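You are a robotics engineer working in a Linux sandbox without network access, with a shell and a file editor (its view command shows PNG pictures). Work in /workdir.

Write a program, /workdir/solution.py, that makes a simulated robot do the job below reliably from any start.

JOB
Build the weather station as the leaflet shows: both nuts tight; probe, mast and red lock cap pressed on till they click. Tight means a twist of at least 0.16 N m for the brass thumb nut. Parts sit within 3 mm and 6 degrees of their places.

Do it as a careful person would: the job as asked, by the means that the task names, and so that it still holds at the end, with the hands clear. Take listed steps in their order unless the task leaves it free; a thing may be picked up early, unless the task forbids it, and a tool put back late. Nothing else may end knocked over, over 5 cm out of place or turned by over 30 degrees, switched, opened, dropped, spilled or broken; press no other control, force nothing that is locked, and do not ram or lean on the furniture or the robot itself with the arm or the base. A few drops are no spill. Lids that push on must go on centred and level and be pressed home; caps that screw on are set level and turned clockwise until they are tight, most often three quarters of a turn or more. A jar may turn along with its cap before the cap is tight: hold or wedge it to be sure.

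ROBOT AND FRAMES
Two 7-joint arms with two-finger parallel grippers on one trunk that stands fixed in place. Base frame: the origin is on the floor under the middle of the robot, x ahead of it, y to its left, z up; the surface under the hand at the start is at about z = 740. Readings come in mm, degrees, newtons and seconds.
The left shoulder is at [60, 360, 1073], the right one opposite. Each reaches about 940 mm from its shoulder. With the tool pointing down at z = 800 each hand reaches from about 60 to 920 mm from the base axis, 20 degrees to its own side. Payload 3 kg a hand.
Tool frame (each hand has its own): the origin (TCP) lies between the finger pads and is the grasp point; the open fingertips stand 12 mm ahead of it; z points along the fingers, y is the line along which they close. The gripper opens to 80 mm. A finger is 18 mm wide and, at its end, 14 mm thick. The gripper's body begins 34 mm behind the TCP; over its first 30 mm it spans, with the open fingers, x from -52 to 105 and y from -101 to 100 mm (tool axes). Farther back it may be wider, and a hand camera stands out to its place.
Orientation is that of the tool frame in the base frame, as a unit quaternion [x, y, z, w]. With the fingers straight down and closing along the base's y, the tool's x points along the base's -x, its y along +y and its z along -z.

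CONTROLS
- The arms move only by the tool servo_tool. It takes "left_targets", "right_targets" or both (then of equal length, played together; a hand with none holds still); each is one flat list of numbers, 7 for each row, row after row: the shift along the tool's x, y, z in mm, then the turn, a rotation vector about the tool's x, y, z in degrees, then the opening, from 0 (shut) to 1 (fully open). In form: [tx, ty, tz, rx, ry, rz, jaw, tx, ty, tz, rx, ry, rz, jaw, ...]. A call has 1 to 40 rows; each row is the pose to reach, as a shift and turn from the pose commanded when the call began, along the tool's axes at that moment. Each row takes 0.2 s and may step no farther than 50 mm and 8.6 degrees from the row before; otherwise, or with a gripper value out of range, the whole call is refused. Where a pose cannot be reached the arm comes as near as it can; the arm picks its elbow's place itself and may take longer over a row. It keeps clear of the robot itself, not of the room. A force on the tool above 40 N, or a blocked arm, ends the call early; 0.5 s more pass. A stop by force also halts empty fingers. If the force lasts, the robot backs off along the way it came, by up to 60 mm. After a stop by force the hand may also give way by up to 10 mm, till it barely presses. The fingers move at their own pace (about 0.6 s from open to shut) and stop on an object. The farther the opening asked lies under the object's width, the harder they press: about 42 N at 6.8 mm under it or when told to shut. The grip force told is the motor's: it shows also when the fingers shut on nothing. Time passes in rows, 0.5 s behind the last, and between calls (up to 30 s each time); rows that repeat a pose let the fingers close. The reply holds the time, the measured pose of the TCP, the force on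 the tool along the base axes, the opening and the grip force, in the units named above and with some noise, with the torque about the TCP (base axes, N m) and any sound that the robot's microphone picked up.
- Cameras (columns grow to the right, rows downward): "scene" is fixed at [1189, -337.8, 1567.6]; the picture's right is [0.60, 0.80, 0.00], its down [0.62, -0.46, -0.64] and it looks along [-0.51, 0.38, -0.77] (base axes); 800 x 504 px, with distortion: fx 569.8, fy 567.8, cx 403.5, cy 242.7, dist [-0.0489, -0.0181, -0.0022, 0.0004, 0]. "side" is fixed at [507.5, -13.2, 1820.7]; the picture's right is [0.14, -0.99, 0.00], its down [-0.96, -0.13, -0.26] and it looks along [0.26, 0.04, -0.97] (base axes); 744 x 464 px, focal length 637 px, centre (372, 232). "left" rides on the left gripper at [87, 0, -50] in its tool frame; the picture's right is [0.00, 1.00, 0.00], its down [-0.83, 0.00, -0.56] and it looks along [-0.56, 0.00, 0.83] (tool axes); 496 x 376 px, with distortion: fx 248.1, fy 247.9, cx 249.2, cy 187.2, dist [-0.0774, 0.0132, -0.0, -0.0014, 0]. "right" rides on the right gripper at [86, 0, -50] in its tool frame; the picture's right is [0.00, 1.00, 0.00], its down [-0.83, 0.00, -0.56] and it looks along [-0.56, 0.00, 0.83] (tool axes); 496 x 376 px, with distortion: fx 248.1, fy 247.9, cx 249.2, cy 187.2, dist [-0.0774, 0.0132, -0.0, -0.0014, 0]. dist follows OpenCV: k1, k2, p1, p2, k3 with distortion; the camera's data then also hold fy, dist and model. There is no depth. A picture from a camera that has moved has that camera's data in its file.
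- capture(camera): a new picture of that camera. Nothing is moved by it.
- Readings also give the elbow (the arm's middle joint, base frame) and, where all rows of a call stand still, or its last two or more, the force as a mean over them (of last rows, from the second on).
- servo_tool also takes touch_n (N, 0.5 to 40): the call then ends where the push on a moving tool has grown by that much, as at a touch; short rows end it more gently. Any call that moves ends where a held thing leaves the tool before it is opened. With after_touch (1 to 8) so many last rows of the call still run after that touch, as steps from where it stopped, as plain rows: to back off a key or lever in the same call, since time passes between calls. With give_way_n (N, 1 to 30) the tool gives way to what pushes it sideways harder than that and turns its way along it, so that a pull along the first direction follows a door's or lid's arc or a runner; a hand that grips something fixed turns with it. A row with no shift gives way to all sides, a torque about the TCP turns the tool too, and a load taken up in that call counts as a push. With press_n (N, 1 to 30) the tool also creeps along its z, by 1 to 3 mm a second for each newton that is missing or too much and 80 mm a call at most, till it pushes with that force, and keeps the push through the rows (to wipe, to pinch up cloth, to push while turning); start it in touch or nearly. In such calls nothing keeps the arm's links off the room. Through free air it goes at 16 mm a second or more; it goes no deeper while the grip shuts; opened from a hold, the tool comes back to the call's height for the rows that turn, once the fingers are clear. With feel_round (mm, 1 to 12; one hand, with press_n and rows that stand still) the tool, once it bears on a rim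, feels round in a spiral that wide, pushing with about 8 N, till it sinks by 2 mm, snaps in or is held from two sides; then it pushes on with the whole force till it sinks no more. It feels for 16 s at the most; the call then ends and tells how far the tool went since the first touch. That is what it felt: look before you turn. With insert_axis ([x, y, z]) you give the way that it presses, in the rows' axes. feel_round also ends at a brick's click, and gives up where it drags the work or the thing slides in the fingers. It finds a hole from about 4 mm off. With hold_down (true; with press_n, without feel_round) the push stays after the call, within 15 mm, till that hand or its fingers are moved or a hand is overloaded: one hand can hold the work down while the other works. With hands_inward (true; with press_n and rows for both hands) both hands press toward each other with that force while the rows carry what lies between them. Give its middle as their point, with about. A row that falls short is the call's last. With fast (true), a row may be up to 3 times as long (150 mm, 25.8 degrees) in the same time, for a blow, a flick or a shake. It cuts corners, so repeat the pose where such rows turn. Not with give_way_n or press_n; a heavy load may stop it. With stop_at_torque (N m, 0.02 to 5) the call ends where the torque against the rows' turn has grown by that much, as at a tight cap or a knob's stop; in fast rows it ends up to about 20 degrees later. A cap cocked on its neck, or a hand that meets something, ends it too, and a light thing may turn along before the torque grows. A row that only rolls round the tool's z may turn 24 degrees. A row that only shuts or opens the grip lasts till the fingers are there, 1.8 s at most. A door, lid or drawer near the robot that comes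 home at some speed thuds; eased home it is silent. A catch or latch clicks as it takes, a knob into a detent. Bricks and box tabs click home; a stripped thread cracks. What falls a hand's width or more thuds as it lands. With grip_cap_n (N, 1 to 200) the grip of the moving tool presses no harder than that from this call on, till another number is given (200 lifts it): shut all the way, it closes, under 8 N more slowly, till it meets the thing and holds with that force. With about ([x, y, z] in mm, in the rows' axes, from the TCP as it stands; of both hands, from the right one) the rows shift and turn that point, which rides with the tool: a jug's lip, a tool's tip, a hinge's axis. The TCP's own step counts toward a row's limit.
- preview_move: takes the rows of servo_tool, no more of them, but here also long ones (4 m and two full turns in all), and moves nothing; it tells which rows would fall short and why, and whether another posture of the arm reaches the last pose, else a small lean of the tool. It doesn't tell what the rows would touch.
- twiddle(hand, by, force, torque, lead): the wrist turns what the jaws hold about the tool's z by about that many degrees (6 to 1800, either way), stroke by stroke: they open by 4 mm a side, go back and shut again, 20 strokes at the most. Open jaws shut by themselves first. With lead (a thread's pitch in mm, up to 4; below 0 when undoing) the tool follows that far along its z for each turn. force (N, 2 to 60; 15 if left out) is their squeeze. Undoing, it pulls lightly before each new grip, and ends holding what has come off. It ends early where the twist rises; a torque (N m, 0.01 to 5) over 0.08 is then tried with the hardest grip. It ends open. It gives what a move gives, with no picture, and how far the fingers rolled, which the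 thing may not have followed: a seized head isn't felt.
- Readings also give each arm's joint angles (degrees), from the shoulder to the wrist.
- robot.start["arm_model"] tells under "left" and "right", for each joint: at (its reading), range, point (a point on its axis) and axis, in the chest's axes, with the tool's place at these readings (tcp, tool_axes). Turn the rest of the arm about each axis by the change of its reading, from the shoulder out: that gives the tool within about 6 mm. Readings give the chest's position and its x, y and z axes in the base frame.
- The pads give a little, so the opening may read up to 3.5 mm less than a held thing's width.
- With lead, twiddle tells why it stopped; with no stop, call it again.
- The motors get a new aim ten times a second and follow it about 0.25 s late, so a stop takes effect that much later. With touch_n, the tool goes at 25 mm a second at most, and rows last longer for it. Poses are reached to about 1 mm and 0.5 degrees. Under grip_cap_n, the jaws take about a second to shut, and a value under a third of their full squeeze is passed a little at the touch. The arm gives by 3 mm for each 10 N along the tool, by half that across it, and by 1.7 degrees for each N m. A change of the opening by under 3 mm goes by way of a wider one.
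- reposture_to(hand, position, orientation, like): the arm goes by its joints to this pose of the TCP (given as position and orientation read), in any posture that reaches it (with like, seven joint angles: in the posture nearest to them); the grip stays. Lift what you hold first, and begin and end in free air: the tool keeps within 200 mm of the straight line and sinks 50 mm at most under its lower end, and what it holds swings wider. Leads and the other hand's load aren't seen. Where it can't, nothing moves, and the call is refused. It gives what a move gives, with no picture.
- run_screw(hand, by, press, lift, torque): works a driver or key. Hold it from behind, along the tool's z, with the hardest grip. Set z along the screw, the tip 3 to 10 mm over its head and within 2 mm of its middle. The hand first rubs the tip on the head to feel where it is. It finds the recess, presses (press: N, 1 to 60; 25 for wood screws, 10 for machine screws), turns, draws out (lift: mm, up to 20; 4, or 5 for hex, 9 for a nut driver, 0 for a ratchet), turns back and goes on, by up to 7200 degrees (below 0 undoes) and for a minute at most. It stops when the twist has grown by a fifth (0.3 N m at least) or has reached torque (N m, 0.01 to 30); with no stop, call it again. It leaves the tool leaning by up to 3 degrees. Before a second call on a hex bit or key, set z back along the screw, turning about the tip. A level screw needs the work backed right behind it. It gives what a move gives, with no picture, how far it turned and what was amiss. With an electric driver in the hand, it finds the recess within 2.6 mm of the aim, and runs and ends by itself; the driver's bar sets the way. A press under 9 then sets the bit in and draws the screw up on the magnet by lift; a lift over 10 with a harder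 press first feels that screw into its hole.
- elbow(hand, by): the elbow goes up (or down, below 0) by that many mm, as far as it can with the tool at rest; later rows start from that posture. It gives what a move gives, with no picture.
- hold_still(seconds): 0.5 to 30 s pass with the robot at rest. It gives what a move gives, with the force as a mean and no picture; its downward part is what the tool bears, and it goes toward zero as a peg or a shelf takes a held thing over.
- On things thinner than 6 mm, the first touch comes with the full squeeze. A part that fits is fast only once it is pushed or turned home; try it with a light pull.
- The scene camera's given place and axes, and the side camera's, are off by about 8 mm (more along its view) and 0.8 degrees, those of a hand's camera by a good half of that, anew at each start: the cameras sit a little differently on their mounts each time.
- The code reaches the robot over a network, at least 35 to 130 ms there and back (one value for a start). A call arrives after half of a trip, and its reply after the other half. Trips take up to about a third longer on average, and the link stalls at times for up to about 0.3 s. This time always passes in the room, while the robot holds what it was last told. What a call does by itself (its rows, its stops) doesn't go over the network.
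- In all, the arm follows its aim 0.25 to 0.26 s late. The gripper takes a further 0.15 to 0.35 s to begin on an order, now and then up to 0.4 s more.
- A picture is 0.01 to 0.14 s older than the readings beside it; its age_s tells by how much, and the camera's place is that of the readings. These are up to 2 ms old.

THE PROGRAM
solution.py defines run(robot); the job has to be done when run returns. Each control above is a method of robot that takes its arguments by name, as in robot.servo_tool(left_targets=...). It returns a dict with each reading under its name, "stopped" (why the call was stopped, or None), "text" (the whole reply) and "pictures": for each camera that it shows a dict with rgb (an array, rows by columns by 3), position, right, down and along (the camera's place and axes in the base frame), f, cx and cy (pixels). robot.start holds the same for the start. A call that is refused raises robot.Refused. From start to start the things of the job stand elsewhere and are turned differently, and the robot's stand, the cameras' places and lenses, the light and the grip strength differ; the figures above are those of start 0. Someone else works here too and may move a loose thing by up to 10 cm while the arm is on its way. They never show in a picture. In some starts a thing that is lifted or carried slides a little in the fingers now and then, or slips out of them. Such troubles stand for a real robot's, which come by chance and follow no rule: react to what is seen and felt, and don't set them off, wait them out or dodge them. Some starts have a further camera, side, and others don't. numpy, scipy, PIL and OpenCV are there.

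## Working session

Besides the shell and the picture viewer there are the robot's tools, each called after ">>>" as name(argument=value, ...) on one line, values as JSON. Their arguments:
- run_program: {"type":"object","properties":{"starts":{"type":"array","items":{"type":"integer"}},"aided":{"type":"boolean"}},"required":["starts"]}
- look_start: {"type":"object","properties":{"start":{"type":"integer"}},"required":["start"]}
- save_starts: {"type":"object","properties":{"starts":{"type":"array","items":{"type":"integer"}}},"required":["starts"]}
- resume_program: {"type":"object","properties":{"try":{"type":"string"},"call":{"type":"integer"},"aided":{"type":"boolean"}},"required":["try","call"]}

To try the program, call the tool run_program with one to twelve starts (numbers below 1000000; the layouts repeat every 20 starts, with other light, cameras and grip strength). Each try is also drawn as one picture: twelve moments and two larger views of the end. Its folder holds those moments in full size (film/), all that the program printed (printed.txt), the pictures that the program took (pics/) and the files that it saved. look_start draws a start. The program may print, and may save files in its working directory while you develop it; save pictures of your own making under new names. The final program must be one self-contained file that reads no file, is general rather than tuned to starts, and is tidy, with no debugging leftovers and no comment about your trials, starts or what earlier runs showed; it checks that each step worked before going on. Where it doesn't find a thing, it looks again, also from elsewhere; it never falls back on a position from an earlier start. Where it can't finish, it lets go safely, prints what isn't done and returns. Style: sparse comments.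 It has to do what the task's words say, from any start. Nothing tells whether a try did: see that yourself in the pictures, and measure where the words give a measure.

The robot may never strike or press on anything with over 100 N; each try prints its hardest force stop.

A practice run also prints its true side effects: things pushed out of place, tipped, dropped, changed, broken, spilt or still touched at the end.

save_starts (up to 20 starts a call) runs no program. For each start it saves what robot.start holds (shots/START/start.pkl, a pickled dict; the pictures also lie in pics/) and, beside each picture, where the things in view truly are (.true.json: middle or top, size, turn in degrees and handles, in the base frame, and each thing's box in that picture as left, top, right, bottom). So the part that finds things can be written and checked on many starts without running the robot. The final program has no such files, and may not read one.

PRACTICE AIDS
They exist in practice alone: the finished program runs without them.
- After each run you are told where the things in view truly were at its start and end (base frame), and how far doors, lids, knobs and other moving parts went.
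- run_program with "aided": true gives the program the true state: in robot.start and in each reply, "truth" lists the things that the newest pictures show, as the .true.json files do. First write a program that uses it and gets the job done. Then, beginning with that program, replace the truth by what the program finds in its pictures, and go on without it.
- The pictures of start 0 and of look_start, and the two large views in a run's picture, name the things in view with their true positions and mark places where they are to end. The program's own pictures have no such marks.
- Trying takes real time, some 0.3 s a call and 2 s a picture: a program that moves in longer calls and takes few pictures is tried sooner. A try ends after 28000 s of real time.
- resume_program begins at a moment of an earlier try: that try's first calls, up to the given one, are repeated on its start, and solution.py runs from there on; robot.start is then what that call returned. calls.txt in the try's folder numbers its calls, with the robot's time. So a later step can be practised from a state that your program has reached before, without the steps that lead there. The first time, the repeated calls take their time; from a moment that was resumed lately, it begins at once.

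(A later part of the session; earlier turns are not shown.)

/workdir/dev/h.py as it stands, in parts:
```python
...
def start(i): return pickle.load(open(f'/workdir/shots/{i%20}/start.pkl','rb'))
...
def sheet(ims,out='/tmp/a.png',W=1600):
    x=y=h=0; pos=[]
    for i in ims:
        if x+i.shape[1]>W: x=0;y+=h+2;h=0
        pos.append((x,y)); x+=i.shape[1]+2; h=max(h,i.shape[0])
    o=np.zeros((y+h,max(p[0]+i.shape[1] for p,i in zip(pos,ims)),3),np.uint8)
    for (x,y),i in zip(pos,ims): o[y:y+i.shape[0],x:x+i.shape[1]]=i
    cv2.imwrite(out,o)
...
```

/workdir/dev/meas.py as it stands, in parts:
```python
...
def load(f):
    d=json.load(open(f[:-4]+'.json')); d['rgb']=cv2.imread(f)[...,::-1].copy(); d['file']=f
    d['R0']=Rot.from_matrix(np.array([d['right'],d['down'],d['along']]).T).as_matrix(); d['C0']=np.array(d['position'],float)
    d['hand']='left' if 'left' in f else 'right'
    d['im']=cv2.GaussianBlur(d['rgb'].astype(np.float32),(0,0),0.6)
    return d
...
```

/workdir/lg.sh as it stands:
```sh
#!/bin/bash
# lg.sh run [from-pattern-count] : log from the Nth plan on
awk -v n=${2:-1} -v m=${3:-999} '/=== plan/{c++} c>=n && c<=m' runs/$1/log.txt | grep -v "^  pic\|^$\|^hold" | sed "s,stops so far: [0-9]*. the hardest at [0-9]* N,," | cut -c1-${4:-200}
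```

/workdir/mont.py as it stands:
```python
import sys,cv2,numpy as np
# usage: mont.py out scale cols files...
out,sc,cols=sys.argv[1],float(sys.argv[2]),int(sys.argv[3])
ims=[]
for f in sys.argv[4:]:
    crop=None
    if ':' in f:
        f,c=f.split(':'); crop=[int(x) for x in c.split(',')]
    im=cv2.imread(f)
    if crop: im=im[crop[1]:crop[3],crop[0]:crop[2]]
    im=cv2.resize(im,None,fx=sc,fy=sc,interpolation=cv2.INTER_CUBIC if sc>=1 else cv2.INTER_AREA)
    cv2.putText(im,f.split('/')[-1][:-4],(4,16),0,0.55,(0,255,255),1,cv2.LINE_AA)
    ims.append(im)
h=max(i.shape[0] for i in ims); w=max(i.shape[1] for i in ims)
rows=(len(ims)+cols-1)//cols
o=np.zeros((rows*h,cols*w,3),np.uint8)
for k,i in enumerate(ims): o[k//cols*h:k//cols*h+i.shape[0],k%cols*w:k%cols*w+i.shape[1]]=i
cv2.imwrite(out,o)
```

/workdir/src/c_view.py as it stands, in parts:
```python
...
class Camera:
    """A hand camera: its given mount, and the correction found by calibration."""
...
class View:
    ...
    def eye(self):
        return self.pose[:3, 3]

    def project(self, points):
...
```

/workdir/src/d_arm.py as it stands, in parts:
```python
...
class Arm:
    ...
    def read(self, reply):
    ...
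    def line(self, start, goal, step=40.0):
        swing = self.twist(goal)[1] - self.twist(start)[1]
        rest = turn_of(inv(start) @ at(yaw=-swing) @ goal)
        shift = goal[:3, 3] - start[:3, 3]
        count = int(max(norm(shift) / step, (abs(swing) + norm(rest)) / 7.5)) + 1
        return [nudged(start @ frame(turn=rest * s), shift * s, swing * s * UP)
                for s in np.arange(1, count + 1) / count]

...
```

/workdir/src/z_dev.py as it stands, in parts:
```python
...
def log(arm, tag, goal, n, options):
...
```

>>> run_program(starts=[0,2,3,4,6,7,9,10])

```text
start 0: the program ran to its end; ended at 236 s after 101 calls; force stops 0; side effects: wx louvre3 is still touched; picture: runs/015_start0/film.png
truly, at the start (base frame, mm): station foot middle [789.0, 39.0, 818.0], turned -90.0 degrees; louvre plate middle [668.0, 213.0, 757.0], turned -90.0 degrees; louvre plate middle [758.0, 214.0, 757.0], turned -90.0 degrees; louvre plate middle [848.0, 214.0, 757.0], turned -90.0 degrees; louvre plate middle [667.0, 378.0, 757.0], turned -90.0 degrees; louvre plate middle [757.0, 379.0, 757.0], turned -90.0 degrees; shield roof middle [847.0, 379.0, 755.0], turned -90.0 degrees; rotor bearing middle [765.0, -86.0, 758.0], turned -90.0 degrees; rotor hub middle [761.0, -161.0, 755.0], turned -90.0 degrees; wind cup middle [679.0, -291.0, 773.0], turned -90.0 degrees; wind cup middle [764.0, -291.0, 773.0], turned -90.0 degrees; wind cup middle [849.0, -290.0, 773.0], turned -90.0 degrees; humidity probe middle [845.0, -86.0, 779.0], turned -90.0 degrees; brass thumb nut middle [669.0, 73.0, 755.0], turned -90.0 degrees; brass thumb nut middle [669.0, 3.0, 755.0], turned -90.0 degrees; rotor mast middle [845.0, -151.0, 791.0],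 turned -90.0 degrees
truly, at the end (base frame, mm): station foot middle [761.0, 40.0, 818.0], turned -90.0 degrees; louvre plate middle [668.0, 213.0, 757.0], turned -90.0 degrees; louvre plate middle [758.0, 214.0, 757.0], turned -90.0 degrees; louvre plate middle [848.0, 214.0, 757.0], turned -90.0 degrees; louvre plate middle [762.0, 39.0, 885.0], turned -90.0 degrees; louvre plate middle [757.0, 379.0, 757.0], turned -90.0 degrees; shield roof middle [847.0, 379.0, 755.0], turned -90.0 degrees; rotor bearing middle [765.0, -86.0, 758.0], turned -90.0 degrees; rotor hub middle [761.0, -161.0, 755.0], turned -90.0 degrees; wind cup middle [680.0, -291.0, 773.0], turned -90.0 degrees; wind cup middle [765.0, -291.0, 773.0], turned -90.0 degrees; wind cup middle [850.0, -290.0, 773.0], turned -90.0 degrees; humidity probe middle [760.0, 40.0, 793.0], turned -77.0 degrees; brass thumb nut middle [669.0, 73.0, 755.0], turned -90.0 degrees; brass thumb nut middle [670.0, 3.0, 755.0], turned -90.0 degrees; rotor mast middle [846.0, -151.0, 791.0], turned -90.0 degrees
TROUBLE the plate does not go on
Not finished: the plate does not go on

start 2: the program ran to its end; ended at 206 s after 82 calls; force stops 0; side effects: none; picture: runs/015_start2/film.png
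truly, at the start (base frame, mm): station foot middle [785.0, 40.0, 818.0], turned -90.0 degrees; louvre plate middle [665.0, 215.0, 757.0], turned -90.0 degrees; louvre plate middle [755.0, 215.0, 757.0], turned -90.0 degrees; louvre plate middle [845.0, 215.0, 757.0], turned -90.0 degrees; louvre plate middle [665.0, 380.0, 757.0], turned -90.0 degrees; louvre plate middle [755.0, 380.0, 757.0], turned -90.0 degrees; shield roof middle [845.0, 380.0, 755.0], turned -90.0 degrees; rotor bearing middle [760.0, -85.0, 758.0], turned -90.0 degrees; rotor hub middle [755.0, -160.0, 755.0], turned -90.0 degrees; wind cup middle [673.0, -289.0, 773.0], turned -90.0 degrees; wind cup middle [758.0, -289.0, 773.0], turned -90.0 degrees; wind cup middle [843.0, -289.0, 773.0], turned -90.0 degrees; humidity probe middle [840.0, -85.0, 779.0], turned -90.0 degrees; brass thumb nut middle [665.0, 75.0, 755.0], turned -90.0 degrees; brass thumb nut middle [665.0, 5.0, 755.0], turned -90.0 degrees; rotor mast middle [840.0, -150.0, 791.0], turned -90.0 degrees
truly, at the end (base frame, mm): station foot middle [755.0, 43.0, 818.0], turned -90.0 degrees; louvre plate middle [705.0, 112.0, 768.0], turned -88.0 degrees; louvre plate middle [755.0, 215.0, 757.0], turned -90.0 degrees; louvre plate middle [845.0, 215.0, 757.0], turned -90.0 degrees; louvre plate middle [665.0, 380.0, 757.0], turned -90.0 degrees; louvre plate middle [755.0, 380.0, 757.0], turned -90.0 degrees; shield roof middle [845.0, 380.0, 755.0], turned -90.0 degrees; rotor bearing middle [760.0, -85.0, 758.0], turned -90.0 degrees; rotor hub middle [755.0, -160.0, 755.0], turned -90.0 degrees; wind cup middle [673.0, -289.0, 773.0], turned -90.0 degrees; wind cup middle [758.0, -289.0, 773.0], turned -90.0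 degrees; wind cup middle [843.0, -289.0, 773.0], turned -90.0 degrees; humidity probe middle [755.0, 43.0, 793.0], turned -75.0 degrees; brass thumb nut middle [665.0, 75.0, 755.0], turned -90.0 degrees; brass thumb nut middle [665.0, 5.0, 755.0], turned -90.0 degrees; rotor mast middle [840.0, -150.0, 791.0], turned -90.0 degrees
TROUBLE the left hand was stopped on its way
Not finished: the plate is lost

start 3: the program ran to its end; ended at 56 s after 23 calls; force stops 0; side effects: none; picture: runs/015_start3/film.png
truly, at the start (base frame, mm): station foot middle [784.0, 49.0, 818.0], turned -91.0 degrees; louvre plate middle [666.0, 225.0, 757.0], turned -91.0 degrees; louvre plate middle [756.0, 224.0, 757.0], turned -91.0 degrees; louvre plate middle [846.0, 223.0, 757.0], turned -91.0 degrees; louvre plate middle [668.0, 390.0, 757.0], turned -91.0 degrees; louvre plate middle [758.0, 389.0, 757.0], turned -91.0 degrees; shield roof middle [848.0, 388.0, 755.0], turned -91.0 degrees; rotor bearing middle [757.0, -76.0, 758.0], turned -91.0 degrees; rotor hub middle [751.0, -151.0, 755.0], turned -91.0 degrees; wind cup middle [668.0, -279.0, 773.0], turned -91.0 degrees; wind cup middle [753.0, -280.0, 773.0], turned -91.0 degrees; wind cup middle [838.0, -281.0, 773.0], turned -91.0 degrees; humidity probe middle [837.0, -77.0, 779.0], turned -91.0 degrees; brass thumb nut middle [664.0, 85.0, 755.0], turned -91.0 degrees; brass thumb nut middle [663.0, 15.0, 755.0], turned -91.0 degrees; rotor mast middle [836.0, -142.0, 791.0], turned -91.0 degrees
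truly, at the end (base frame, mm): station foot middle [784.0, 49.0, 818.0], turned -91.0 degrees; louvre plate middle [666.0, 225.0, 757.0], turned -91.0 degrees; louvre plate middle [756.0, 224.0, 757.0], turned -91.0 degrees; louvre plate middle [846.0, 223.0, 757.0], turned -91.0 degrees; louvre plate middle [668.0, 390.0, 757.0], turned -91.0 degrees; louvre plate middle [758.0, 389.0, 757.0], turned -91.0 degrees; shield roof middle [848.0, 388.0, 755.0], turned -91.0 degrees; rotor bearing middle [757.0, -76.0, 758.0], turned -91.0 degrees; rotor hub middle [751.0, -151.0, 755.0], turned -91.0 degrees; wind cup middle [668.0, -279.0, 773.0], turned -91.0 degrees; wind cup middle [753.0, -280.0, 773.0], turned -91.0 degrees; wind cup middle [838.0, -281.0, 773.0], turned -91.0 degrees; humidity probe middle [837.0, -77.0, 779.0], turned -91.0 degrees; brass thumb nut middle [664.0, 85.0, 755.0], turned -91.0 degrees; brass thumb nut middle [663.0, 15.0, 755.0], turned -91.0 degrees; rotor mast middle [836.0, -142.0, 791.0], turned -91.0 degrees
Not finished: the kit is not in view of the right hand

start 4: the program ran to its end; ended at 248 s after 111 calls; force stops 0; side effects: wx louvre3 is still touched; picture: runs/015_start4/film.png
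truly, at the start (base frame, mm): station foot middle [785.0, 40.0, 818.0], turned -90.0 degrees; louvre plate middle [665.0, 215.0, 757.0], turned -90.0 degrees; louvre plate middle [755.0, 215.0, 757.0], turned -90.0 degrees; louvre plate middle [845.0, 215.0, 757.0], turned -90.0 degrees; louvre plate middle [665.0, 380.0, 757.0], turned -90.0 degrees; louvre plate middle [755.0, 380.0, 757.0], turned -90.0 degrees; shield roof middle [845.0, 380.0, 755.0], turned -90.0 degrees; rotor bearing middle [760.0, -85.0, 758.0], turned -90.0 degrees; rotor hub middle [755.0, -160.0, 755.0], turned -90.0 degrees; wind cup middle [673.0, -289.0, 773.0], turned -90.0 degrees; wind cup middle [758.0, -289.0, 773.0], turned -90.0 degrees; wind cup middle [843.0, -289.0, 773.0], turned -90.0 degrees; humidity probe middle [840.0, -85.0, 779.0], turned -90.0 degrees; brass thumb nut middle [665.0, 75.0, 755.0], turned -90.0 degrees; brass thumb nut middle [665.0, 5.0, 755.0], turned -90.0 degrees; rotor mast middle [840.0, -150.0, 791.0], turned -90.0 degrees
truly, at the end (base frame, mm): station foot middle [753.0, 43.0, 819.0], turned -90.0 degrees; louvre plate middle [665.0, 215.0, 757.0], turned -90.0 degrees; louvre plate middle [755.0, 215.0, 757.0], turned -90.0 degrees; louvre plate middle [845.0, 215.0, 757.0], turned -90.0 degrees; louvre plate middle [752.0, 44.0, 874.0], turned -90.0 degrees; louvre plate middle [755.0, 380.0, 757.0], turned -90.0 degrees; shield roof middle [845.0, 380.0, 755.0], turned -90.0 degrees; rotor bearing middle [760.0, -85.0, 758.0], turned -90.0 degrees; rotor hub middle [755.0, -160.0, 755.0], turned -90.0 degrees; wind cup middle [673.0, -289.0, 773.0], turned -90.0 degrees; wind cup middle [758.0, -289.0, 773.0], turned -90.0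 degrees; wind cup middle [843.0, -289.0, 773.0], turned -90.0 degrees; humidity probe middle [754.0, 43.0, 794.0], turned -77.0 degrees; brass thumb nut middle [665.0, 75.0, 755.0], turned -90.0 degrees; brass thumb nut middle [665.0, 5.0, 755.0], turned -90.0 degrees; rotor mast middle [840.0, -150.0, 791.0], turned -90.0 degrees
TROUBLE the plate does not go on
Not finished: the plate does not go on

start 6: the program ran to its end; ended at 166 s after 68 calls; force stops 0; side effects: none; picture: runs/015_start6/film.png
truly, at the start (base frame, mm): station foot middle [787.0, 52.0, 818.0], turned -91.0 degrees; louvre plate middle [669.0, 228.0, 757.0], turned -91.0 degrees; louvre plate middle [759.0, 227.0, 757.0], turned -91.0 degrees; louvre plate middle [849.0, 226.0, 757.0], turned -91.0 degrees; louvre plate middle [671.0, 393.0, 757.0], turned -91.0 degrees; louvre plate middle [761.0, 392.0, 757.0], turned -91.0 degrees; shield roof middle [851.0, 391.0, 755.0], turned -91.0 degrees; rotor bearing middle [761.0, -73.0, 758.0], turned -91.0 degrees; rotor hub middle [755.0, -148.0, 755.0], turned -91.0 degrees; wind cup middle [671.0, -276.0, 773.0], turned -91.0 degrees; wind cup middle [756.0, -277.0, 773.0], turned -91.0 degrees; wind cup middle [841.0, -278.0, 773.0], turned -91.0 degrees; humidity probe middle [841.0, -74.0, 779.0], turned -91.0 degrees; brass thumb nut middle [667.0, 88.0, 755.0], turned -91.0 degrees; brass thumb nut middle [667.0, 18.0, 755.0], turned -91.0 degrees; rotor mast middle [840.0, -139.0, 791.0], turned -91.0 degrees
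truly, at the end (base frame, mm): station foot middle [761.0, 57.0, 818.0], turned -90.0 degrees; louvre plate middle [669.0, 228.0, 757.0], turned -91.0 degrees; louvre plate middle [759.0, 227.0, 757.0], turned -91.0 degrees; louvre plate middle [849.0, 226.0, 757.0], turned -91.0 degrees; louvre plate middle [671.0, 393.0, 757.0], turned -91.0 degrees; louvre plate middle [761.0, 392.0, 757.0], turned -91.0 degrees; shield roof middle [851.0, 391.0, 755.0], turned -91.0 degrees; rotor bearing middle [761.0, -73.0, 758.0], turned -91.0 degrees; rotor hub middle [755.0, -148.0, 755.0], turned -91.0 degrees; wind cup middle [671.0, -276.0, 773.0], turned -91.0 degrees; wind cup middle [756.0, -277.0, 773.0], turned -91.0 degrees; wind cup middle [841.0, -278.0, 773.0], turned -91.0 degrees; humidity probe middle [761.0, 57.0, 793.0], turned -167.0 degrees; brass thumb nut middle [667.0, 88.0, 755.0], turned -91.0 degrees; brass thumb nut middle [667.0, 18.0, 755.0], turned -91.0 degrees; rotor mast middle [840.0, -139.0, 791.0], turned -91.0 degrees
TROUBLE the right hand was stopped on its way
Not finished: the right hand was stopped on its way

start 7: the program ran to its end; ended at 55 s after 23 calls; force stops 0; side effects: none; picture: runs/015_start7/film.png
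truly, at the start (base frame, mm): station foot middle [785.0, 40.0, 818.0], turned -90.0 degrees; louvre plate middle [665.0, 215.0, 757.0], turned -90.0 degrees; louvre plate middle [755.0, 215.0, 757.0], turned -90.0 degrees; louvre plate middle [845.0, 215.0, 757.0], turned -90.0 degrees; louvre plate middle [665.0, 380.0, 757.0], turned -90.0 degrees; louvre plate middle [755.0, 380.0, 757.0], turned -90.0 degrees; shield roof middle [845.0, 380.0, 755.0], turned -90.0 degrees; rotor bearing middle [760.0, -85.0, 758.0], turned -90.0 degrees; rotor hub middle [755.0, -160.0, 755.0], turned -90.0 degrees; wind cup middle [673.0, -289.0, 773.0], turned -90.0 degrees; wind cup middle [758.0, -289.0, 773.0], turned -90.0 degrees; wind cup middle [843.0, -289.0, 773.0], turned -90.0 degrees; humidity probe middle [840.0, -85.0, 779.0], turned -90.0 degrees; brass thumb nut middle [665.0, 75.0, 755.0], turned -90.0 degrees; brass thumb nut middle [665.0, 5.0, 755.0], turned -90.0 degrees; rotor mast middle [840.0, -150.0, 791.0], turned -90.0 degrees
truly, at the end (base frame, mm): station foot middle [785.0, 40.0, 818.0], turned -90.0 degrees; louvre plate middle [665.0, 215.0, 757.0], turned -90.0 degrees; louvre plate middle [755.0, 215.0, 757.0], turned -90.0 degrees; louvre plate middle [845.0, 215.0, 757.0], turned -90.0 degrees; louvre plate middle [665.0, 380.0, 757.0], turned -90.0 degrees; louvre plate middle [755.0, 380.0, 757.0], turned -90.0 degrees; shield roof middle [845.0, 380.0, 755.0], turned -90.0 degrees; rotor bearing middle [760.0, -85.0, 758.0], turned -90.0 degrees; rotor hub middle [755.0, -160.0, 755.0], turned -90.0 degrees; wind cup middle [673.0, -289.0, 773.0], turned -90.0 degrees; wind cup middle [758.0, -289.0, 773.0], turned -90.0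 degrees; wind cup middle [843.0, -289.0, 773.0], turned -90.0 degrees; humidity probe middle [840.0, -85.0, 779.0], turned -90.0 degrees; brass thumb nut middle [665.0, 75.0, 755.0], turned -90.0 degrees; brass thumb nut middle [665.0, 5.0, 755.0], turned -90.0 degrees; rotor mast middle [840.0, -150.0, 791.0], turned -90.0 degrees
Not finished: the kit is not in view of the right hand

start 9: the program ran to its end; ended at 171 s after 72 calls; force stops 0; side effects: none; picture: runs/015_start9/film.png
truly, at the start (base frame, mm): station foot middle [785.0, 40.0, 818.0], turned -90.0 degrees; louvre plate middle [665.0, 215.0, 757.0], turned -90.0 degrees; louvre plate middle [755.0, 215.0, 757.0], turned -90.0 degrees; louvre plate middle [845.0, 215.0, 757.0], turned -90.0 degrees; louvre plate middle [665.0, 380.0, 757.0], turned -90.0 degrees; louvre plate middle [755.0, 380.0, 757.0], turned -90.0 degrees; shield roof middle [845.0, 380.0, 755.0], turned -90.0 degrees; rotor bearing middle [760.0, -85.0, 758.0], turned -90.0 degrees; rotor hub middle [755.0, -160.0, 755.0], turned -90.0 degrees; wind cup middle [673.0, -289.0, 773.0], turned -90.0 degrees; wind cup middle [758.0, -289.0, 773.0], turned -90.0 degrees; wind cup middle [843.0, -289.0, 773.0], turned -90.0 degrees; humidity probe middle [840.0, -85.0, 779.0], turned -90.0 degrees; brass thumb nut middle [665.0, 75.0, 755.0], turned -90.0 degrees; brass thumb nut middle [665.0, 5.0, 755.0], turned -90.0 degrees; rotor mast middle [840.0, -150.0, 791.0], turned -90.0 degrees
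truly, at the end (base frame, mm): station foot middle [756.0, 41.0, 818.0], turned -89.0 degrees; louvre plate middle [665.0, 215.0, 757.0], turned -90.0 degrees; louvre plate middle [755.0, 215.0, 757.0], turned -90.0 degrees; louvre plate middle [845.0, 215.0, 757.0], turned -90.0 degrees; louvre plate middle [665.0, 380.0, 757.0], turned -90.0 degrees; louvre plate middle [755.0, 380.0, 757.0], turned -90.0 degrees; shield roof middle [845.0, 380.0, 755.0], turned -90.0 degrees; rotor bearing middle [760.0, -85.0, 758.0], turned -90.0 degrees; rotor hub middle [755.0, -160.0, 755.0], turned -90.0 degrees; wind cup middle [673.0, -289.0, 773.0], turned -90.0 degrees; wind cup middle [758.0, -289.0, 773.0], turned -90.0 degrees; wind cup middle [843.0, -289.0, 773.0], turned -90.0 degrees; humidity probe middle [757.0, 41.0, 793.0], turned -167.0 degrees; brass thumb nut middle [665.0, 75.0, 755.0], turned -90.0 degrees; brass thumb nut middle [665.0, 5.0, 755.0], turned -90.0 degrees; rotor mast middle [840.0, -150.0, 791.0], turned -90.0 degrees
TROUBLE the right hand was stopped on its way
Not finished: the right hand was stopped on its way

start 10: the program ran to its end; ended at 150 s after 61 calls; force stops 0; side effects: none; picture: runs/015_start10/film.png
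truly, at the start (base frame, mm): station foot middle [784.0, 62.0, 818.0], turned -90.0 degrees; louvre plate middle [665.0, 237.0, 757.0], turned -90.0 degrees; louvre plate middle [755.0, 237.0, 757.0], turned -90.0 degrees; louvre plate middle [845.0, 237.0, 757.0], turned -90.0 degrees; louvre plate middle [665.0, 402.0, 757.0], turned -90.0 degrees; louvre plate middle [755.0, 402.0, 757.0], turned -90.0 degrees; shield roof middle [845.0, 402.0, 755.0], turned -90.0 degrees; rotor bearing middle [759.0, -63.0, 758.0], turned -90.0 degrees; rotor hub middle [754.0, -138.0, 755.0], turned -90.0 degrees; wind cup middle [672.0, -267.0, 773.0], turned -90.0 degrees; wind cup middle [757.0, -267.0, 773.0], turned -90.0 degrees; wind cup middle [842.0, -268.0, 773.0], turned -90.0 degrees; humidity probe middle [839.0, -63.0, 779.0], turned -90.0 degrees; brass thumb nut middle [664.0, 97.0, 755.0], turned -90.0 degrees; brass thumb nut middle [664.0, 27.0, 755.0], turned -90.0 degrees; rotor mast middle [839.0, -128.0, 791.0], turned -90.0 degrees
truly, at the end (base frame, mm): station foot middle [757.0, 63.0, 818.0], turned -90.0 degrees; louvre plate middle [665.0, 237.0, 757.0], turned -90.0 degrees; louvre plate middle [755.0, 237.0, 757.0], turned -90.0 degrees; louvre plate middle [845.0, 237.0, 757.0], turned -90.0 degrees; louvre plate middle [665.0, 402.0, 757.0], turned -90.0 degrees; louvre plate middle [755.0, 402.0, 757.0], turned -90.0 degrees; shield roof middle [845.0, 402.0, 755.0], turned -90.0 degrees; rotor bearing middle [759.0, -63.0, 758.0], turned -90.0 degrees; rotor hub middle [754.0, -138.0, 755.0], turned -90.0 degrees; wind cup middle [672.0, -267.0, 773.0], turned -90.0 degrees; wind cup middle [757.0, -267.0, 773.0], turned -90.0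 degrees; wind cup middle [842.0, -268.0, 773.0], turned -90.0 degrees; humidity probe middle [800.0, -8.0, 771.0], turned -138.0 degrees; brass thumb nut middle [664.0, 97.0, 755.0], turned -90.0 degrees; brass thumb nut middle [664.0, 27.0, 755.0], turned -90.0 degrees; rotor mast middle [839.0, -128.0, 791.0], turned -90.0 degrees
TROUBLE the right hand was stopped on its way
Not finished: the probe is lost
```

```bash
cd /workdir && ./lg.sh 015_start0 2 | sed -n '8,60p' | cut -c1-130 | grep -v " l 2 "; echo; ./lg.sh 015_start4 2 | tail -22| cut -c1-130| grep -v " l 2 "
```

```text
  172.3 l 3  [666.2 377.1 763.5] e[-3.7 -1.3 -0.5] r0.2 F[0.8 0.0 -0.2] Mz-0.02 op56.9
  173.8 l 4  [665.8 377.8 791.0] e[-4.1 -0.6 -3.0] r0.2 F[0.5 0.4 0.4] Mz-0.01 op56.9
  179.2 l 23  [759.0 39.1 927.9] e[0.2 -1.8 3.4] r0.5 F[-0.3 0.3 -0.1] Mz0.01 op56.9
  180.3 l 0  [759.0 39.1 928.0] e[0.2 -1.8 3.5] r0.5 F[-0.5 -0.6 -1.7] Mz0.01 op56.9
check_hold [(0.62), (0.59), (0.39)] [ 1.45 -0.39 -0.21] [ 0.1   0.25 -0.03]
track foot 2 [(0.32), (0.49)] [ 0.22 -1.82  0.  ] 0.71
  182.1 l 3  [760.7 36.6 908.2] e[1.3 -1.1 2.9] r0.2 F[-0.1 -0.5 -0.4] Mz0.03 op56.9
  184.8 l 13 touch=4 [759.8 38.9 891.0] e[1.5 0.3 47.4] r0.2 F[-0.9 0.0 0.5] Mz0.04 op56.9 #5: TOUCH
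height 97.70 off [0.42 1.15]
  186.9 l 0  [760.5 38.5 891.4] e[0.7 -0.4 -0.1] r0.1 F[-1.6 -1.2 0.3] Mz-0.02 op56.9
  191.1 l 18  [761.1 38.4 891.0] e[1.2 0.3 2.5] r0.1 F[-5.3 3.1 5.0] Mz-0.09 op56.9
  193.2 l 0  [761.1 38.4 891.1] e[1.2 0.3 -0.4] r0.3 F[-3.3 1.5 -0.1] Mz-0.03 op56.9
  197.5 l 18  [761.2 38.5 891.0] e[0.7 -0.2 2.5] r0.1 F[-4.4 1.5 5.6] Mz0.03 op56.9
  199.6 l 0  [761.6 38.4 891.1] e[1.1 -0.3 -0.4] r0.3 F[-4.2 1.3 1.1] Mz0.03 op56.9
  203.8 l 18  [761.9 38.4 891.2] e[1.0 -0.2 2.7] r0.2 F[-6.4 2.9 4.8] Mz0.00 op56.9
  205.9 l 0  [761.6 38.4 891.2] e[0.7 -0.2 -0.3] r0.2 F[-2.6 0.7 0.0] Mz0.03 op56.9
  210.1 l 18  [761.5 38.4 891.1] e[0.6 -0.2 2.6] r0.2 F[-4.7 2.0 4.0] Mz-0.01 op56.9
  212.2 l 0  [761.5 38.3 891.1] e[0.6 -0.3 -0.4] r0.2 F[-3.6 2.7 -0.4] Mz0.06 op56.9
  216.5 l 18  [761.8 38.3 891.2] e[0.9 -0.4 2.7] r0.3 F[-3.9 1.1 4.9] Mz-0.15 op56.9
  218.6 l 0  [761.4 38.2 891.0] e[0.5 -0.5 -0.5] r0.4 F[-3.4 1.4 1.0] Mz-0.11 op56.9
  222.8 l 18  [761.3 38.2 891.0] e[0.5 -0.3 2.5] r0.4 F[-4.8 1.1 4.6] Mz0.01 op56.9
  224.9 l 0  [761.3 38.1 891.0] e[0.5 -0.4 -0.5] r0.2 F[-2.3 1.8 -0.8] Mz-0.04 op56.9
  229.1 l 18  [761.3 38.1 890.9] e[0.6 -0.4 2.4] r0.2 F[-3.0 0.9 4.3] Mz0.04 op56.9
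  231.2 l 0  [761.7 38.1 891.1] e[1.0 -0.4 -0.4] r0.3 F[-3.9 1.2 -0.8] Mz0.01 op56.9
  235.5 l 18  [761.9 38.1 891.0] e[0.9 -0.2 2.5] r0.2 F[-4.8 1.6 4.4] Mz-0.01 op56.9
TROUBLE the plate does not go on

  206.7 l 0  [753.8 43.1 879.0] e[-0.5 0.8 -0.1] r0.3 F[4.9 -4.0 -1.4] Mz-0.03 op56.8
  210.8 l 18  [754.2 43.2 878.8] e[-0.1 0.5 2.7] r0.3 F[3.6 -6.0 2.1] Mz-0.05 op56.8
  212.8 l 0  [753.5 43.3 878.9] e[-0.8 0.6 -0.2] r0.3 F[2.6 -3.6 -1.5] Mz-0.03 op56.8
  217.0 l 18  [754.1 43.5 878.7] e[0.2 0.8 2.6] r0.3 F[4.1 -3.5 2.7] Mz0.00 op56.8
  219.0 l 0  [753.7 43.5 878.9] e[-0.2 0.8 -0.2] r0.2 F[3.3 -4.2 -0.8] Mz-0.01 op56.8
  223.2 l 18  [754.3 43.6 878.6] e[0.2 0.7 2.5] r0.5 F[3.7 -1.8 3.7] Mz-0.04 op56.8
  225.2 l 0  [752.6 43.5 879.4] e[-1.5 0.6 0.3] r0.3 F[3.4 -4.3 -1.5] Mz-0.04 op56.8
  229.3 l 18  [752.4 43.7 879.3] e[-0.6 0.7 3.2] r0.5 F[5.3 -4.1 3.7] Mz0.01 op56.8
  231.4 l 0  [753.0 43.7 879.2] e[-0.0 0.7 0.1] r0.3 F[4.1 -2.9 -1.1] Mz-0.01 op56.8
  235.5 l 18  [753.1 43.8 879.0] e[-0.5 0.5 2.9] r0.5 F[4.3 -2.0 3.8] Mz-0.08 op56.8
  237.5 l 0  [751.8 44.1 879.3] e[-1.8 0.8 0.2] r0.4 F[2.9 -2.4 -2.1] Mz-0.02 op56.8
  241.7 l 18  [751.4 44.2 879.2] e[-0.9 0.5 3.1] r0.5 F[5.2 -5.1 3.5] Mz-0.04 op56.8
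  243.7 l 0  [751.7 44.3 879.1] e[-0.6 0.6 0.0] r0.4 F[3.4 -4.5 -0.4] Mz-0.04 op56.8
  247.9 l 18  [751.5 44.4 879.1] e[-0.6 0.7 3.0] r0.5 F[5.0 -2.6 4.5] Mz-0.05 op56.8
TROUBLE the plate does not go on
```

```bash
cd /workdir && for s in 6 9 10 2; do echo "--- $s"; grep -v "pic\| 0  \[" runs/015_start$s/log.txt | grep -B5 -A3 "TROUBLE" | cut -c1-170; done; for s in 3 7; do tail -10 runs/015_start$s/log.txt | cut -c1-250; done
```

```text
--- 6
track foot 2 [(0.67), (0.67)] [ 0.08 -0.    0.  ] 0.10
placed probe 0.57 [-0.21  0.84 28.35] 0.50 15.00

=== plan plate left lean 0 yaw -91 seat 0 spin -180 release 54 grip [ 0. -0. 15.]
  162.3 r 22  [523.1 -317.6 1017.6] e[43.1 72.4 -2.4] r6.3 F[0.5 -0.2 1.5] Mz0.00 op21.8 the right forearm leant on something, up to 36 N #17: the arm was blocked (forear
TROUBLE the right hand was stopped on its way
  164.1 l 3  [479.1 390.5 1019.6] e[-0.9 0.5 -0.4] r0.3 F[-0.3 -1.1 0.0] Mz0.00 op74.0 the right forearm leant on something, up to 17 N
  165.1 l 2  [479.5 389.7 1060.3] e[-0.5 -0.3 0.3] r0.3 F[-0.2 0.6 0.2] Mz0.00 op74.0 the right forearm leant on something, up to 15 N
  166.3 r 9  [521.5 -317.2 1018.8] e[41.5 72.8 -1.2] r5.7 F[0.7 -0.2 -0.6] Mz0.00 op21.8 the right forearm leant on something, up to 36 N hardest press of base, trunk or 
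--- 9
track foot 2 [(0.56), (0.56)] [-0.04  0.04  0.  ] -1.01
placed probe 0.53 [-0.01  0.92 28.68] 0.70 15.00

=== plan plate left lean 0 yaw -90 seat 0 spin -180 release 54 grip [ 0. -0. 15.]
  167.1 r 22  [526.7 -318.2 1016.8] e[46.7 71.8 -3.2] r7.1 F[0.9 0.6 0.6] Mz0.03 op21.8 the right forearm leant on something, up to 57 N #17: the arm was blocked (forearm
TROUBLE the right hand was stopped on its way
  168.9 l 3  [481.4 387.2 1020.4] e[1.4 -2.8 0.4] r0.4 F[-0.8 0.2 0.4] Mz0.05 op74.3 the right forearm leant on something, up to 14 N
  169.8 l 2  [480.4 388.0 1059.7] e[0.4 -2.0 -0.3] r0.4 F[0.0 -0.3 -0.7] Mz-0.02 op74.3 the right forearm leant on something, up to 12 N
  171.0 r 9  [524.7 -317.7 1018.8] e[44.7 72.3 -1.2] r6.4 F[-0.3 -0.7 0.0] Mz0.00 op21.8 the right forearm leant on something, up to 35 N hardest press of base, trunk or 
--- 10
  131.9 r 2  [836.7 -61.4 801.1] e[0.3 -0.1 -1.7] r0.2 F[0.1 -0.4 0.9] Mz-0.02 op30.9
  133.5 r 3  [836.7 -61.4 801.0] e[0.3 -0.1 -1.8] r0.2 F[0.0 -0.7 0.1] Mz-0.03 op13.9
hold [20.6   0.   32.64] planned [20.62  0.   33.4 ]
  134.8 r 4  [836.9 -61.3 832.3] e[0.5 -0.0 -0.5] r0.1 F[0.6 -0.2 -0.4] Mz-0.02 op13.9
  138.0 r 16  [750.7 62.4 918.4] e[-1.7 -0.2 69.4] r0.2 F[0.8 -0.5 -0.8] Mz0.04 op0.2 heard: thud #12: the held thing left the tool
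TROUBLE the right hand was stopped on its way
  138.9 r 2  [750.9 61.6 959.0] e[0.2 -0.8 0.6] r0.1 F[-0.2 0.2 -0.4] Mz0.00 op0.2
  143.0 r 14  [709.2 60.3 888.1] e[1.4 -1.4 1.2] r0.4 F[0.2 -0.6 -0.9] Mz-0.04 op79.9
relocate probe [750.7  62.4 918.4] [((0.22), ([656.8,  34.1, 762.6]))]
--- 2
  177.3 l 3 touch=8 [664.1 215.0 763.5] e[-0.9 -0.2 0.4] r0.3 F[0.1 1.0 -0.6] Mz-0.02 op74.2
  179.1 l 3  [664.3 215.0 763.5] e[-0.7 -0.2 0.4] r0.2 F[-0.1 0.5 -0.1] Mz-0.03 op56.7
hold [ 0.29  0.   15.42] planned [ 0. -0. 15.]
  180.6 l 4  [663.9 215.1 793.6] e[-1.1 -0.1 0.5] r0.2 F[1.0 -0.9 -0.6] Mz0.03 op56.7
  183.8 l 18  [730.5 88.4 924.7] e[-25.6 45.4 0.2] r0.3 F[0.7 -2.3 -1.2] Mz0.06 op3.5 #13: the held thing left the tool
TROUBLE the left hand was stopped on its way
  184.9 l 2  [730.2 91.2 965.9] e[-0.3 2.8 1.2] r0.4 F[0.5 -0.2 -0.1] Mz-0.02 op0.0
  190.4 l 21  [687.0 91.2 889.1] e[-0.3 3.5 0.9] r0.4 F[-0.1 -0.5 -0.7] Mz0.00 op79.6
relocate plate [730.5  88.4 924.7] []
gather roof []
gather plate [((0.23), ([900.4,  -4.7, 748.8])), ((0.19), ([717.8,  54.5, 748.8]))]
gather foot [((0.35), ([791.8,  64.2, 748.8]))]
gather hub [((0.21), ([ 753.9, -153.9,  748.8]))]
gather cup [((0.26), ([ 752.2, -251.6,  766.8])), ((0.21), ([ 843.8, -250.4,  766.8]))]
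gather cap [((0.3), ([657.8, -86.3, 748.8]))]
gather bearing [((0.16), ([759.3, -74.3, 754.8]))]
gather probe [((0.3), ([847.2, -60.2, 762.8])), ((0.26), ([845.7, -75.7, 762.8]))]
gather mast [((0.23), ([ 845. , -145.1,  760.8]))]
gather nut [((0.53), ([661. ,  97.4, 748.8])), ((0.48), ([660.1,  22.9, 748.8]))]
gather roof []
gather plate [((0.18), ([705.9,  28.4, 748.7]))]
gather foot [((0.41), ([779.6,  31.9, 748.7]))]
gather hub [((0.31), ([ 751.2, -167.4,  748.7]))]
gather cup [((0.26), ([ 829.8, -258.7,  766.7])), ((0.24), ([ 750.3, -264.6,  766.7]))]
gather cap [((0.38), ([ 663.9, -116.8,  748.7]))]
gather bearing [((0.17), ([756.8, -93.4, 754.7]))]
gather probe [((0.27), ([833. , -90. , 762.7]))]
gather mast [((0.26), ([ 832.3, -153.2,  760.7])), ((0.2), ([836.3, -90.7, 760.7]))]
gather nut [((0.67), ([663.7,  67.7, 748.7]))]
```

```bash
cd /workdir && grep "=== plan probe" runs/015_start{6,9,10,0}/log.txt; grep "forearm" runs/015_start9/log.txt | head -3 | cut -c90-500; python3 mont.py /tmp/a.png 0.8 2 runs/015_start9/film/09* runs/015_start9/film/11* 
```

```text
runs/015_start6/log.txt:=== plan probe right lean 38 yaw 77 seat 0 spin 15 release 0 grip [-1.12 -4.16 40.52]
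runs/015_start9/log.txt:=== plan probe right lean 38 yaw 79 seat 0 spin 15 release 0 grip [-1.12 -4.16 42.02]
runs/015_start10/log.txt:=== plan probe right lean 38 yaw -15 seat 0 spin 105 release 0 grip [-4.16  1.12 39.02]
runs/015_start0/log.txt:=== plan probe right lean 38 yaw -13 seat 0 spin 105 release 0 grip [-4.16  1.12 39.02]
he right forearm leant on something, up to 57 N #17: the arm was blocked (forearm on something outside)
right forearm leant on something, up to 14 N
he right forearm leant on something, up to 12 N
```

View /tmp/a.png

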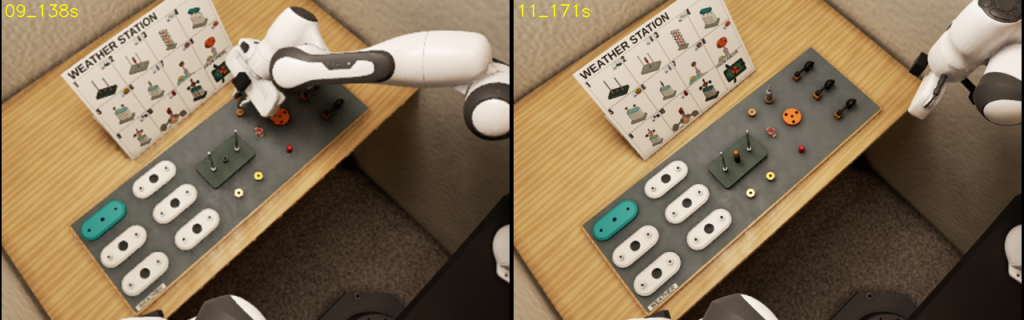

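```bash
cd /workdir && cat > dev/walls.py <<'E'
exec(open('/workdir/dev/h.py').read())
ims=[]
for i in (0,9,10,5):
    p=start(i)['pictures']['scene']; c=Camera(np.eye(4)); v=View(p,c,80)
    xs,ys=np.meshgrid(np.arange(1500,300,-4.),np.arange(800,-800,-4.),indexing='ij')
    uv=v.project(np.dstack([xs,ys,np.full(xs.shape,740.)])).astype(np.float32)
    im=cv2.remap(np.asarray(p['rgb'])[...,::-1].copy(),uv[...,0],uv[...,1],cv2.INTER_LINEAR)
    for y in range(-700,800,100): cv2.line(im,((800-y)//4,0),((800-y)//4,8 if y else 20),(0,255,255),1)
    for x in range(400,1500,100): cv2.line(im,(0,(1500-x)//4),(8 if x!=1000 else 20,(1500-x)//4),(0,255,255),1)
    ims.append(im)
sheet(ims,W=810)
E
timeout 100 python3 -u dev/walls.py; python3 -c "
import pickle;s=pickle.load(open('shots/0/start.pkl','rb'));print(s['arm_model']['right']); print([k for k in s])"
```

```text
{'at': [9.84, -8.28, 5.3, 131.78, 0.91, 56.46, 14.58], 'range': [[-164.0, 164.0], [-99.0, 99.0], [-164.0, 164.0], [6.0, 174.0], [-164.0, 164.0], [-33.0, 179.0], [-209.0, 119.0]], 'point': [[60.0, -360.0, 0.0], [60.0, -360.0, 0.0], [15.2, -367.8, 312.7], [94.0, -346.4, 324.5], [447.5, -253.1, 181.1], [447.5, -253.1, 181.1], [532.7, -230.9, 74.1]], 'axis': [[0.0, 0.0, 1.0], [-0.1709, 0.9853, 0.0], [-0.1418, -0.0246, 0.9896], [-0.2601, 0.9655, -0.0133], [0.8067, 0.2098, -0.5525], [-0.2516, 0.9678, 0.0], [0.0001, 0.0, -1.0]], 'slides': [False, False, False, False, False, False, False], 'tcp': [532.7, -230.9, -25.9], 'tool_axes': [[-1.0, 0.0, -0.0001], [0.0, 1.0, 0.0], [0.0001, 0.0, -1.0]]}
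['stopped', 'text', 'time_s', 'left_position', 'left_orientation', 'left_ft_force', 'left_moment', 'left_opening', 'left_grip_force', 'left_joint angles', 'left_elbow', 'right_position', 'right_orientation', 'right_ft_force', 'right_moment', 'right_opening', 'right_grip_force', 'right_joint angles', 'right_elbow', 'chest position', 'chest axes', 'pictures', 'arm_model']
```

View /tmp/a.png

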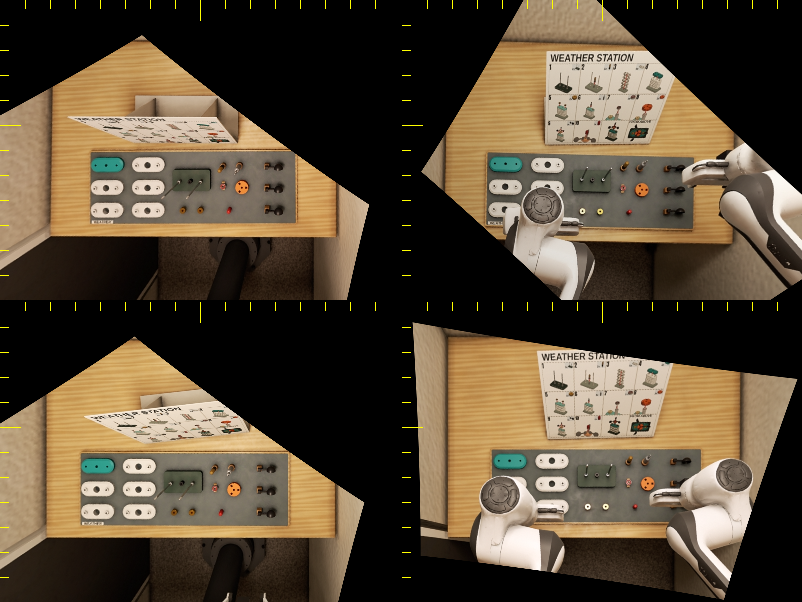

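```bash
cd /workdir && grep -ho "commanded[^;|]*" runs/*/printed.txt | sed 's/[0-9.-]\+/N/g' | cut -c1-110 | sort | uniq -c | sort -rn | head; grep -hoi "[^;]\{0,60\}\(fell short\|falls short\|not reach\|out of reach\)[^;]\{0,160\}" runs/*/printed.txt runs/*/log.txt | sed 's/[0-9.-]\+/N/g' | sort | uniq -c | sort -rn | head -5; grep -c . runs/015_start0/log.txt; grep "drift" runs/015_start*/log.txt | awk '{print $NF}' | sort -n | awk '{a[NR]=$1} END{print a[int(NR/2)],a[int(NR*.9)],a[NR]}'; grep -h " [lr] 0 " runs/015_start0/log.txt | head -12 | cut -c1-150; grep -h check_hold runs/015_start*/log.txt
```

```text
      3 commanded pose now lies on the row's line, as far along as the tool got"]
      2 commanded pose now lies on the row's line, as far along as the tool got ["stopped in row N (left hand): the fo
      2 commanded pose is now the measured one']
      1 commanded pose now lies on the row's line, as far along as the tool got ["stopped in row N (right hand): the f
      1 commanded pose is now the measured one ['the right tool went since the first touch: [N, N, N]', 'heard: snap',
      1 commanded pose is now the measured one ['the left tool went since the first touch: [N, N, N]', 'stopped in row
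164
0.47 1.03 2.43
  7.4 l 0  [689.6 109.6 951.0] e[-0.4 -0.4 1.0] r0.0 F[-0.3 -0.8 0.1] Mz-0.07 op80.0
  11.7 l 0  [687.8 299.4 950.7] e[-2.2 -0.6 0.7] r0.0 F[-0.2 0.9 0.3] Mz-0.03 op80.0
  24.6 l 0  [738.3 244.0 849.2] e[0.9 -2.3 1.1] r0.2 F[0.2 -0.1 -0.1] Mz-0.01 op80.0
  30.4 l 0  [704.0 265.9 838.6] e[-0.6 -0.1 -0.0] r0.1 F[-0.2 -0.7 -0.2] Mz0.02 op80.0
  36.2 l 0  [743.2 259.5 848.1] e[0.1 0.4 -0.0] r0.3 F[0.3 0.5 0.1] Mz0.01 op80.0
  52.0 r 0  [690.3 -61.0 950.5] e[0.3 -1.0 0.5] r0.2 F[-0.2 -0.6 0.1] Mz0.01 op80.0
  56.4 r 0  [692.0 -250.5 948.8] e[2.0 -0.5 -1.2] r0.2 F[0.5 -0.1 -0.4] Mz-0.02 op80.0
  68.0 r 0  [728.9 -172.2 849.3] e[1.5 0.8 0.3] r0.2 F[-0.3 -0.2 -0.9] Mz-0.05 op80.0
  73.8 r 0  [694.9 -192.8 839.7] e[-0.2 0.5 0.4] r0.1 F[0.0 1.2 0.1] Mz-0.02 op80.0
  79.6 r 0  [733.0 -187.5 848.6] e[-0.3 0.1 -0.4] r0.3 F[0.5 -0.2 -0.5] Mz-0.01 op80.0
  96.1 l 0  [787.5 82.5 919.3] e[-0.6 1.9 -0.9] r0.3 F[0.5 0.4 0.6] Mz-0.01 op29.8
  109.9 l 0  [756.9 81.0 920.2] e[-0.2 -0.3 -0.4] r0.2 F[0.2 0.6 -0.7] Mz-0.04 op30.1
check_hold [(0.62), (0.59), (0.6)] [ 0.49 -0.04 -0.68] [ 0.19 -0.13 -0.17]
check_hold [(0.62), (0.59), (0.39)] [ 1.45 -0.39 -0.21] [ 0.1   0.25 -0.03]
check_hold [(0.65), (0.62), (0.52)] [ 0.29  0.04 -1.65] [ 0.09  0.61 -0.06]
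check_hold [(0.6), (0.57), (0.54)] [ 1.02 -0.25 -1.69] [-0.18  0.13  0.11]
check_hold [(0.67), (0.64), (0.6)] [-1.14  0.08  0.01] [-0.24 -0.22  0.05]
check_hold [(0.56), (0.53), (0.57)] [-0.82  0.23 -0.8 ] [ 0.04 -2.34 -0.02]
check_hold [(0.65), (0.59), (0.57)] [ 2.06  0.53 -1.09] [ 0.04 -0.24 -0.06]
```

```bash
cd /workdir && cat > dev/drift.py <<'E'
exec(open('/workdir/dev/h.py').read())
import re
for run in sys.argv[1:]:
    last=None
    for l in open(f'/workdir/runs/{run}/log.txt'):
        m=re.match(r'\s+([\d.]+) ([lr]) (\d+) .*?\[([-\d. ]+)\] e',l)
        if m: last=np.array(m[4].split(),float); t=m[1]
        m=re.match(r'\s+pic (\d+)',l)
        if m:
            s=pickle.load(open(f'/workdir/runs/{run}/state{int(m[1]):03d}.pkl','rb')); T=s['given']@inv(s['mount'])
            print(m[1],s['side'][0],t,last,'d',T[:3,3]-last,'tool',T[:3,:3].T@(T[:3,3]-last), 'head',round(np.degrees(np.arctan2(-T[0,1],T[1,1]))))
E
timeout 100 python3 -u dev/drift.py 015_start0
```

```text
1 l 7.4 [689.6 109.6 951. ] d [0.01 0.   0.02] tool [-0.01  0.   -0.02] head 0
2 l 11.7 [687.8 299.4 950.7] d [0.2  0.19 0.19] tool [-0.2   0.19 -0.19] head 0
3 l 24.6 [738.3 244.  849.2] d [0.05 0.36 0.23] tool [-0.29  0.22 -0.23] head 45
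4 l 30.4 [704.  265.9 838.6] d [ 0.14 -0.03  0.12] tool [-0.17  0.02 -0.06] head -20
5 l 36.2 [743.2 259.5 848.1] d [ 0.16 -1.01 -0.22] tool [-1.02  0.07  0.23] head -85
6 r 52.0 [690.3 -61.  950.5] d [-0.02  0.18 -0.31] tool [0.02 0.18 0.31] head 0
7 r 56.4 [ 692.  -250.5  948.8] d [-0.04  0.15 -0.43] tool [0.03 0.15 0.43] head 0
8 r 68.0 [ 728.9 -172.2  849.3] d [-0.69 -0.11 -0.09] tool [ 0.41 -0.57  0.09] head -45
9 r 73.8 [ 694.9 -192.8  839.7] d [0.47 0.56 0.07] tool [-0.61  0.37  0.17] head 20
10 r 79.6 [ 733.  -187.5  848.6] d [-0.05  1.13 -0.06] tool [-1.12  0.15  0.06] head 85
11 l 96.1 [787.5  82.5 919.3] d [0.23 0.51 0.2 ] tool [-0.24  0.51 -0.19] head 1
12 l 109.9 [756.9  81.  920.2] d [0.15 0.03 0.2 ] tool [-0.15  0.03 -0.2 ] head 0
13 r 130.4 [840.9 -85.9 845.3] d [ 0.79 -0.12  0.34] tool [-0.83  0.07  0.22] head -14
14 r 142.7 [755.   38.8 850.4] d [0.41 0.5  0.72] tool [-0.76  0.5  -0.31] head -1
15 r 154.0 [754.5  42.2 864. ] d [0.62 0.39 0.39] tool [-0.72  0.4   0.07] head 0
16 l 166.3 [663.4 376.3 809.4] d [ 0.2  -1.05  0.15] tool [-1.05  0.19 -0.14] head -90
17 l 180.3 [759.   39.1 928. ] d [ 0.01 -0.99  0.08] tool [-0.99  0.03 -0.07] head -91
```

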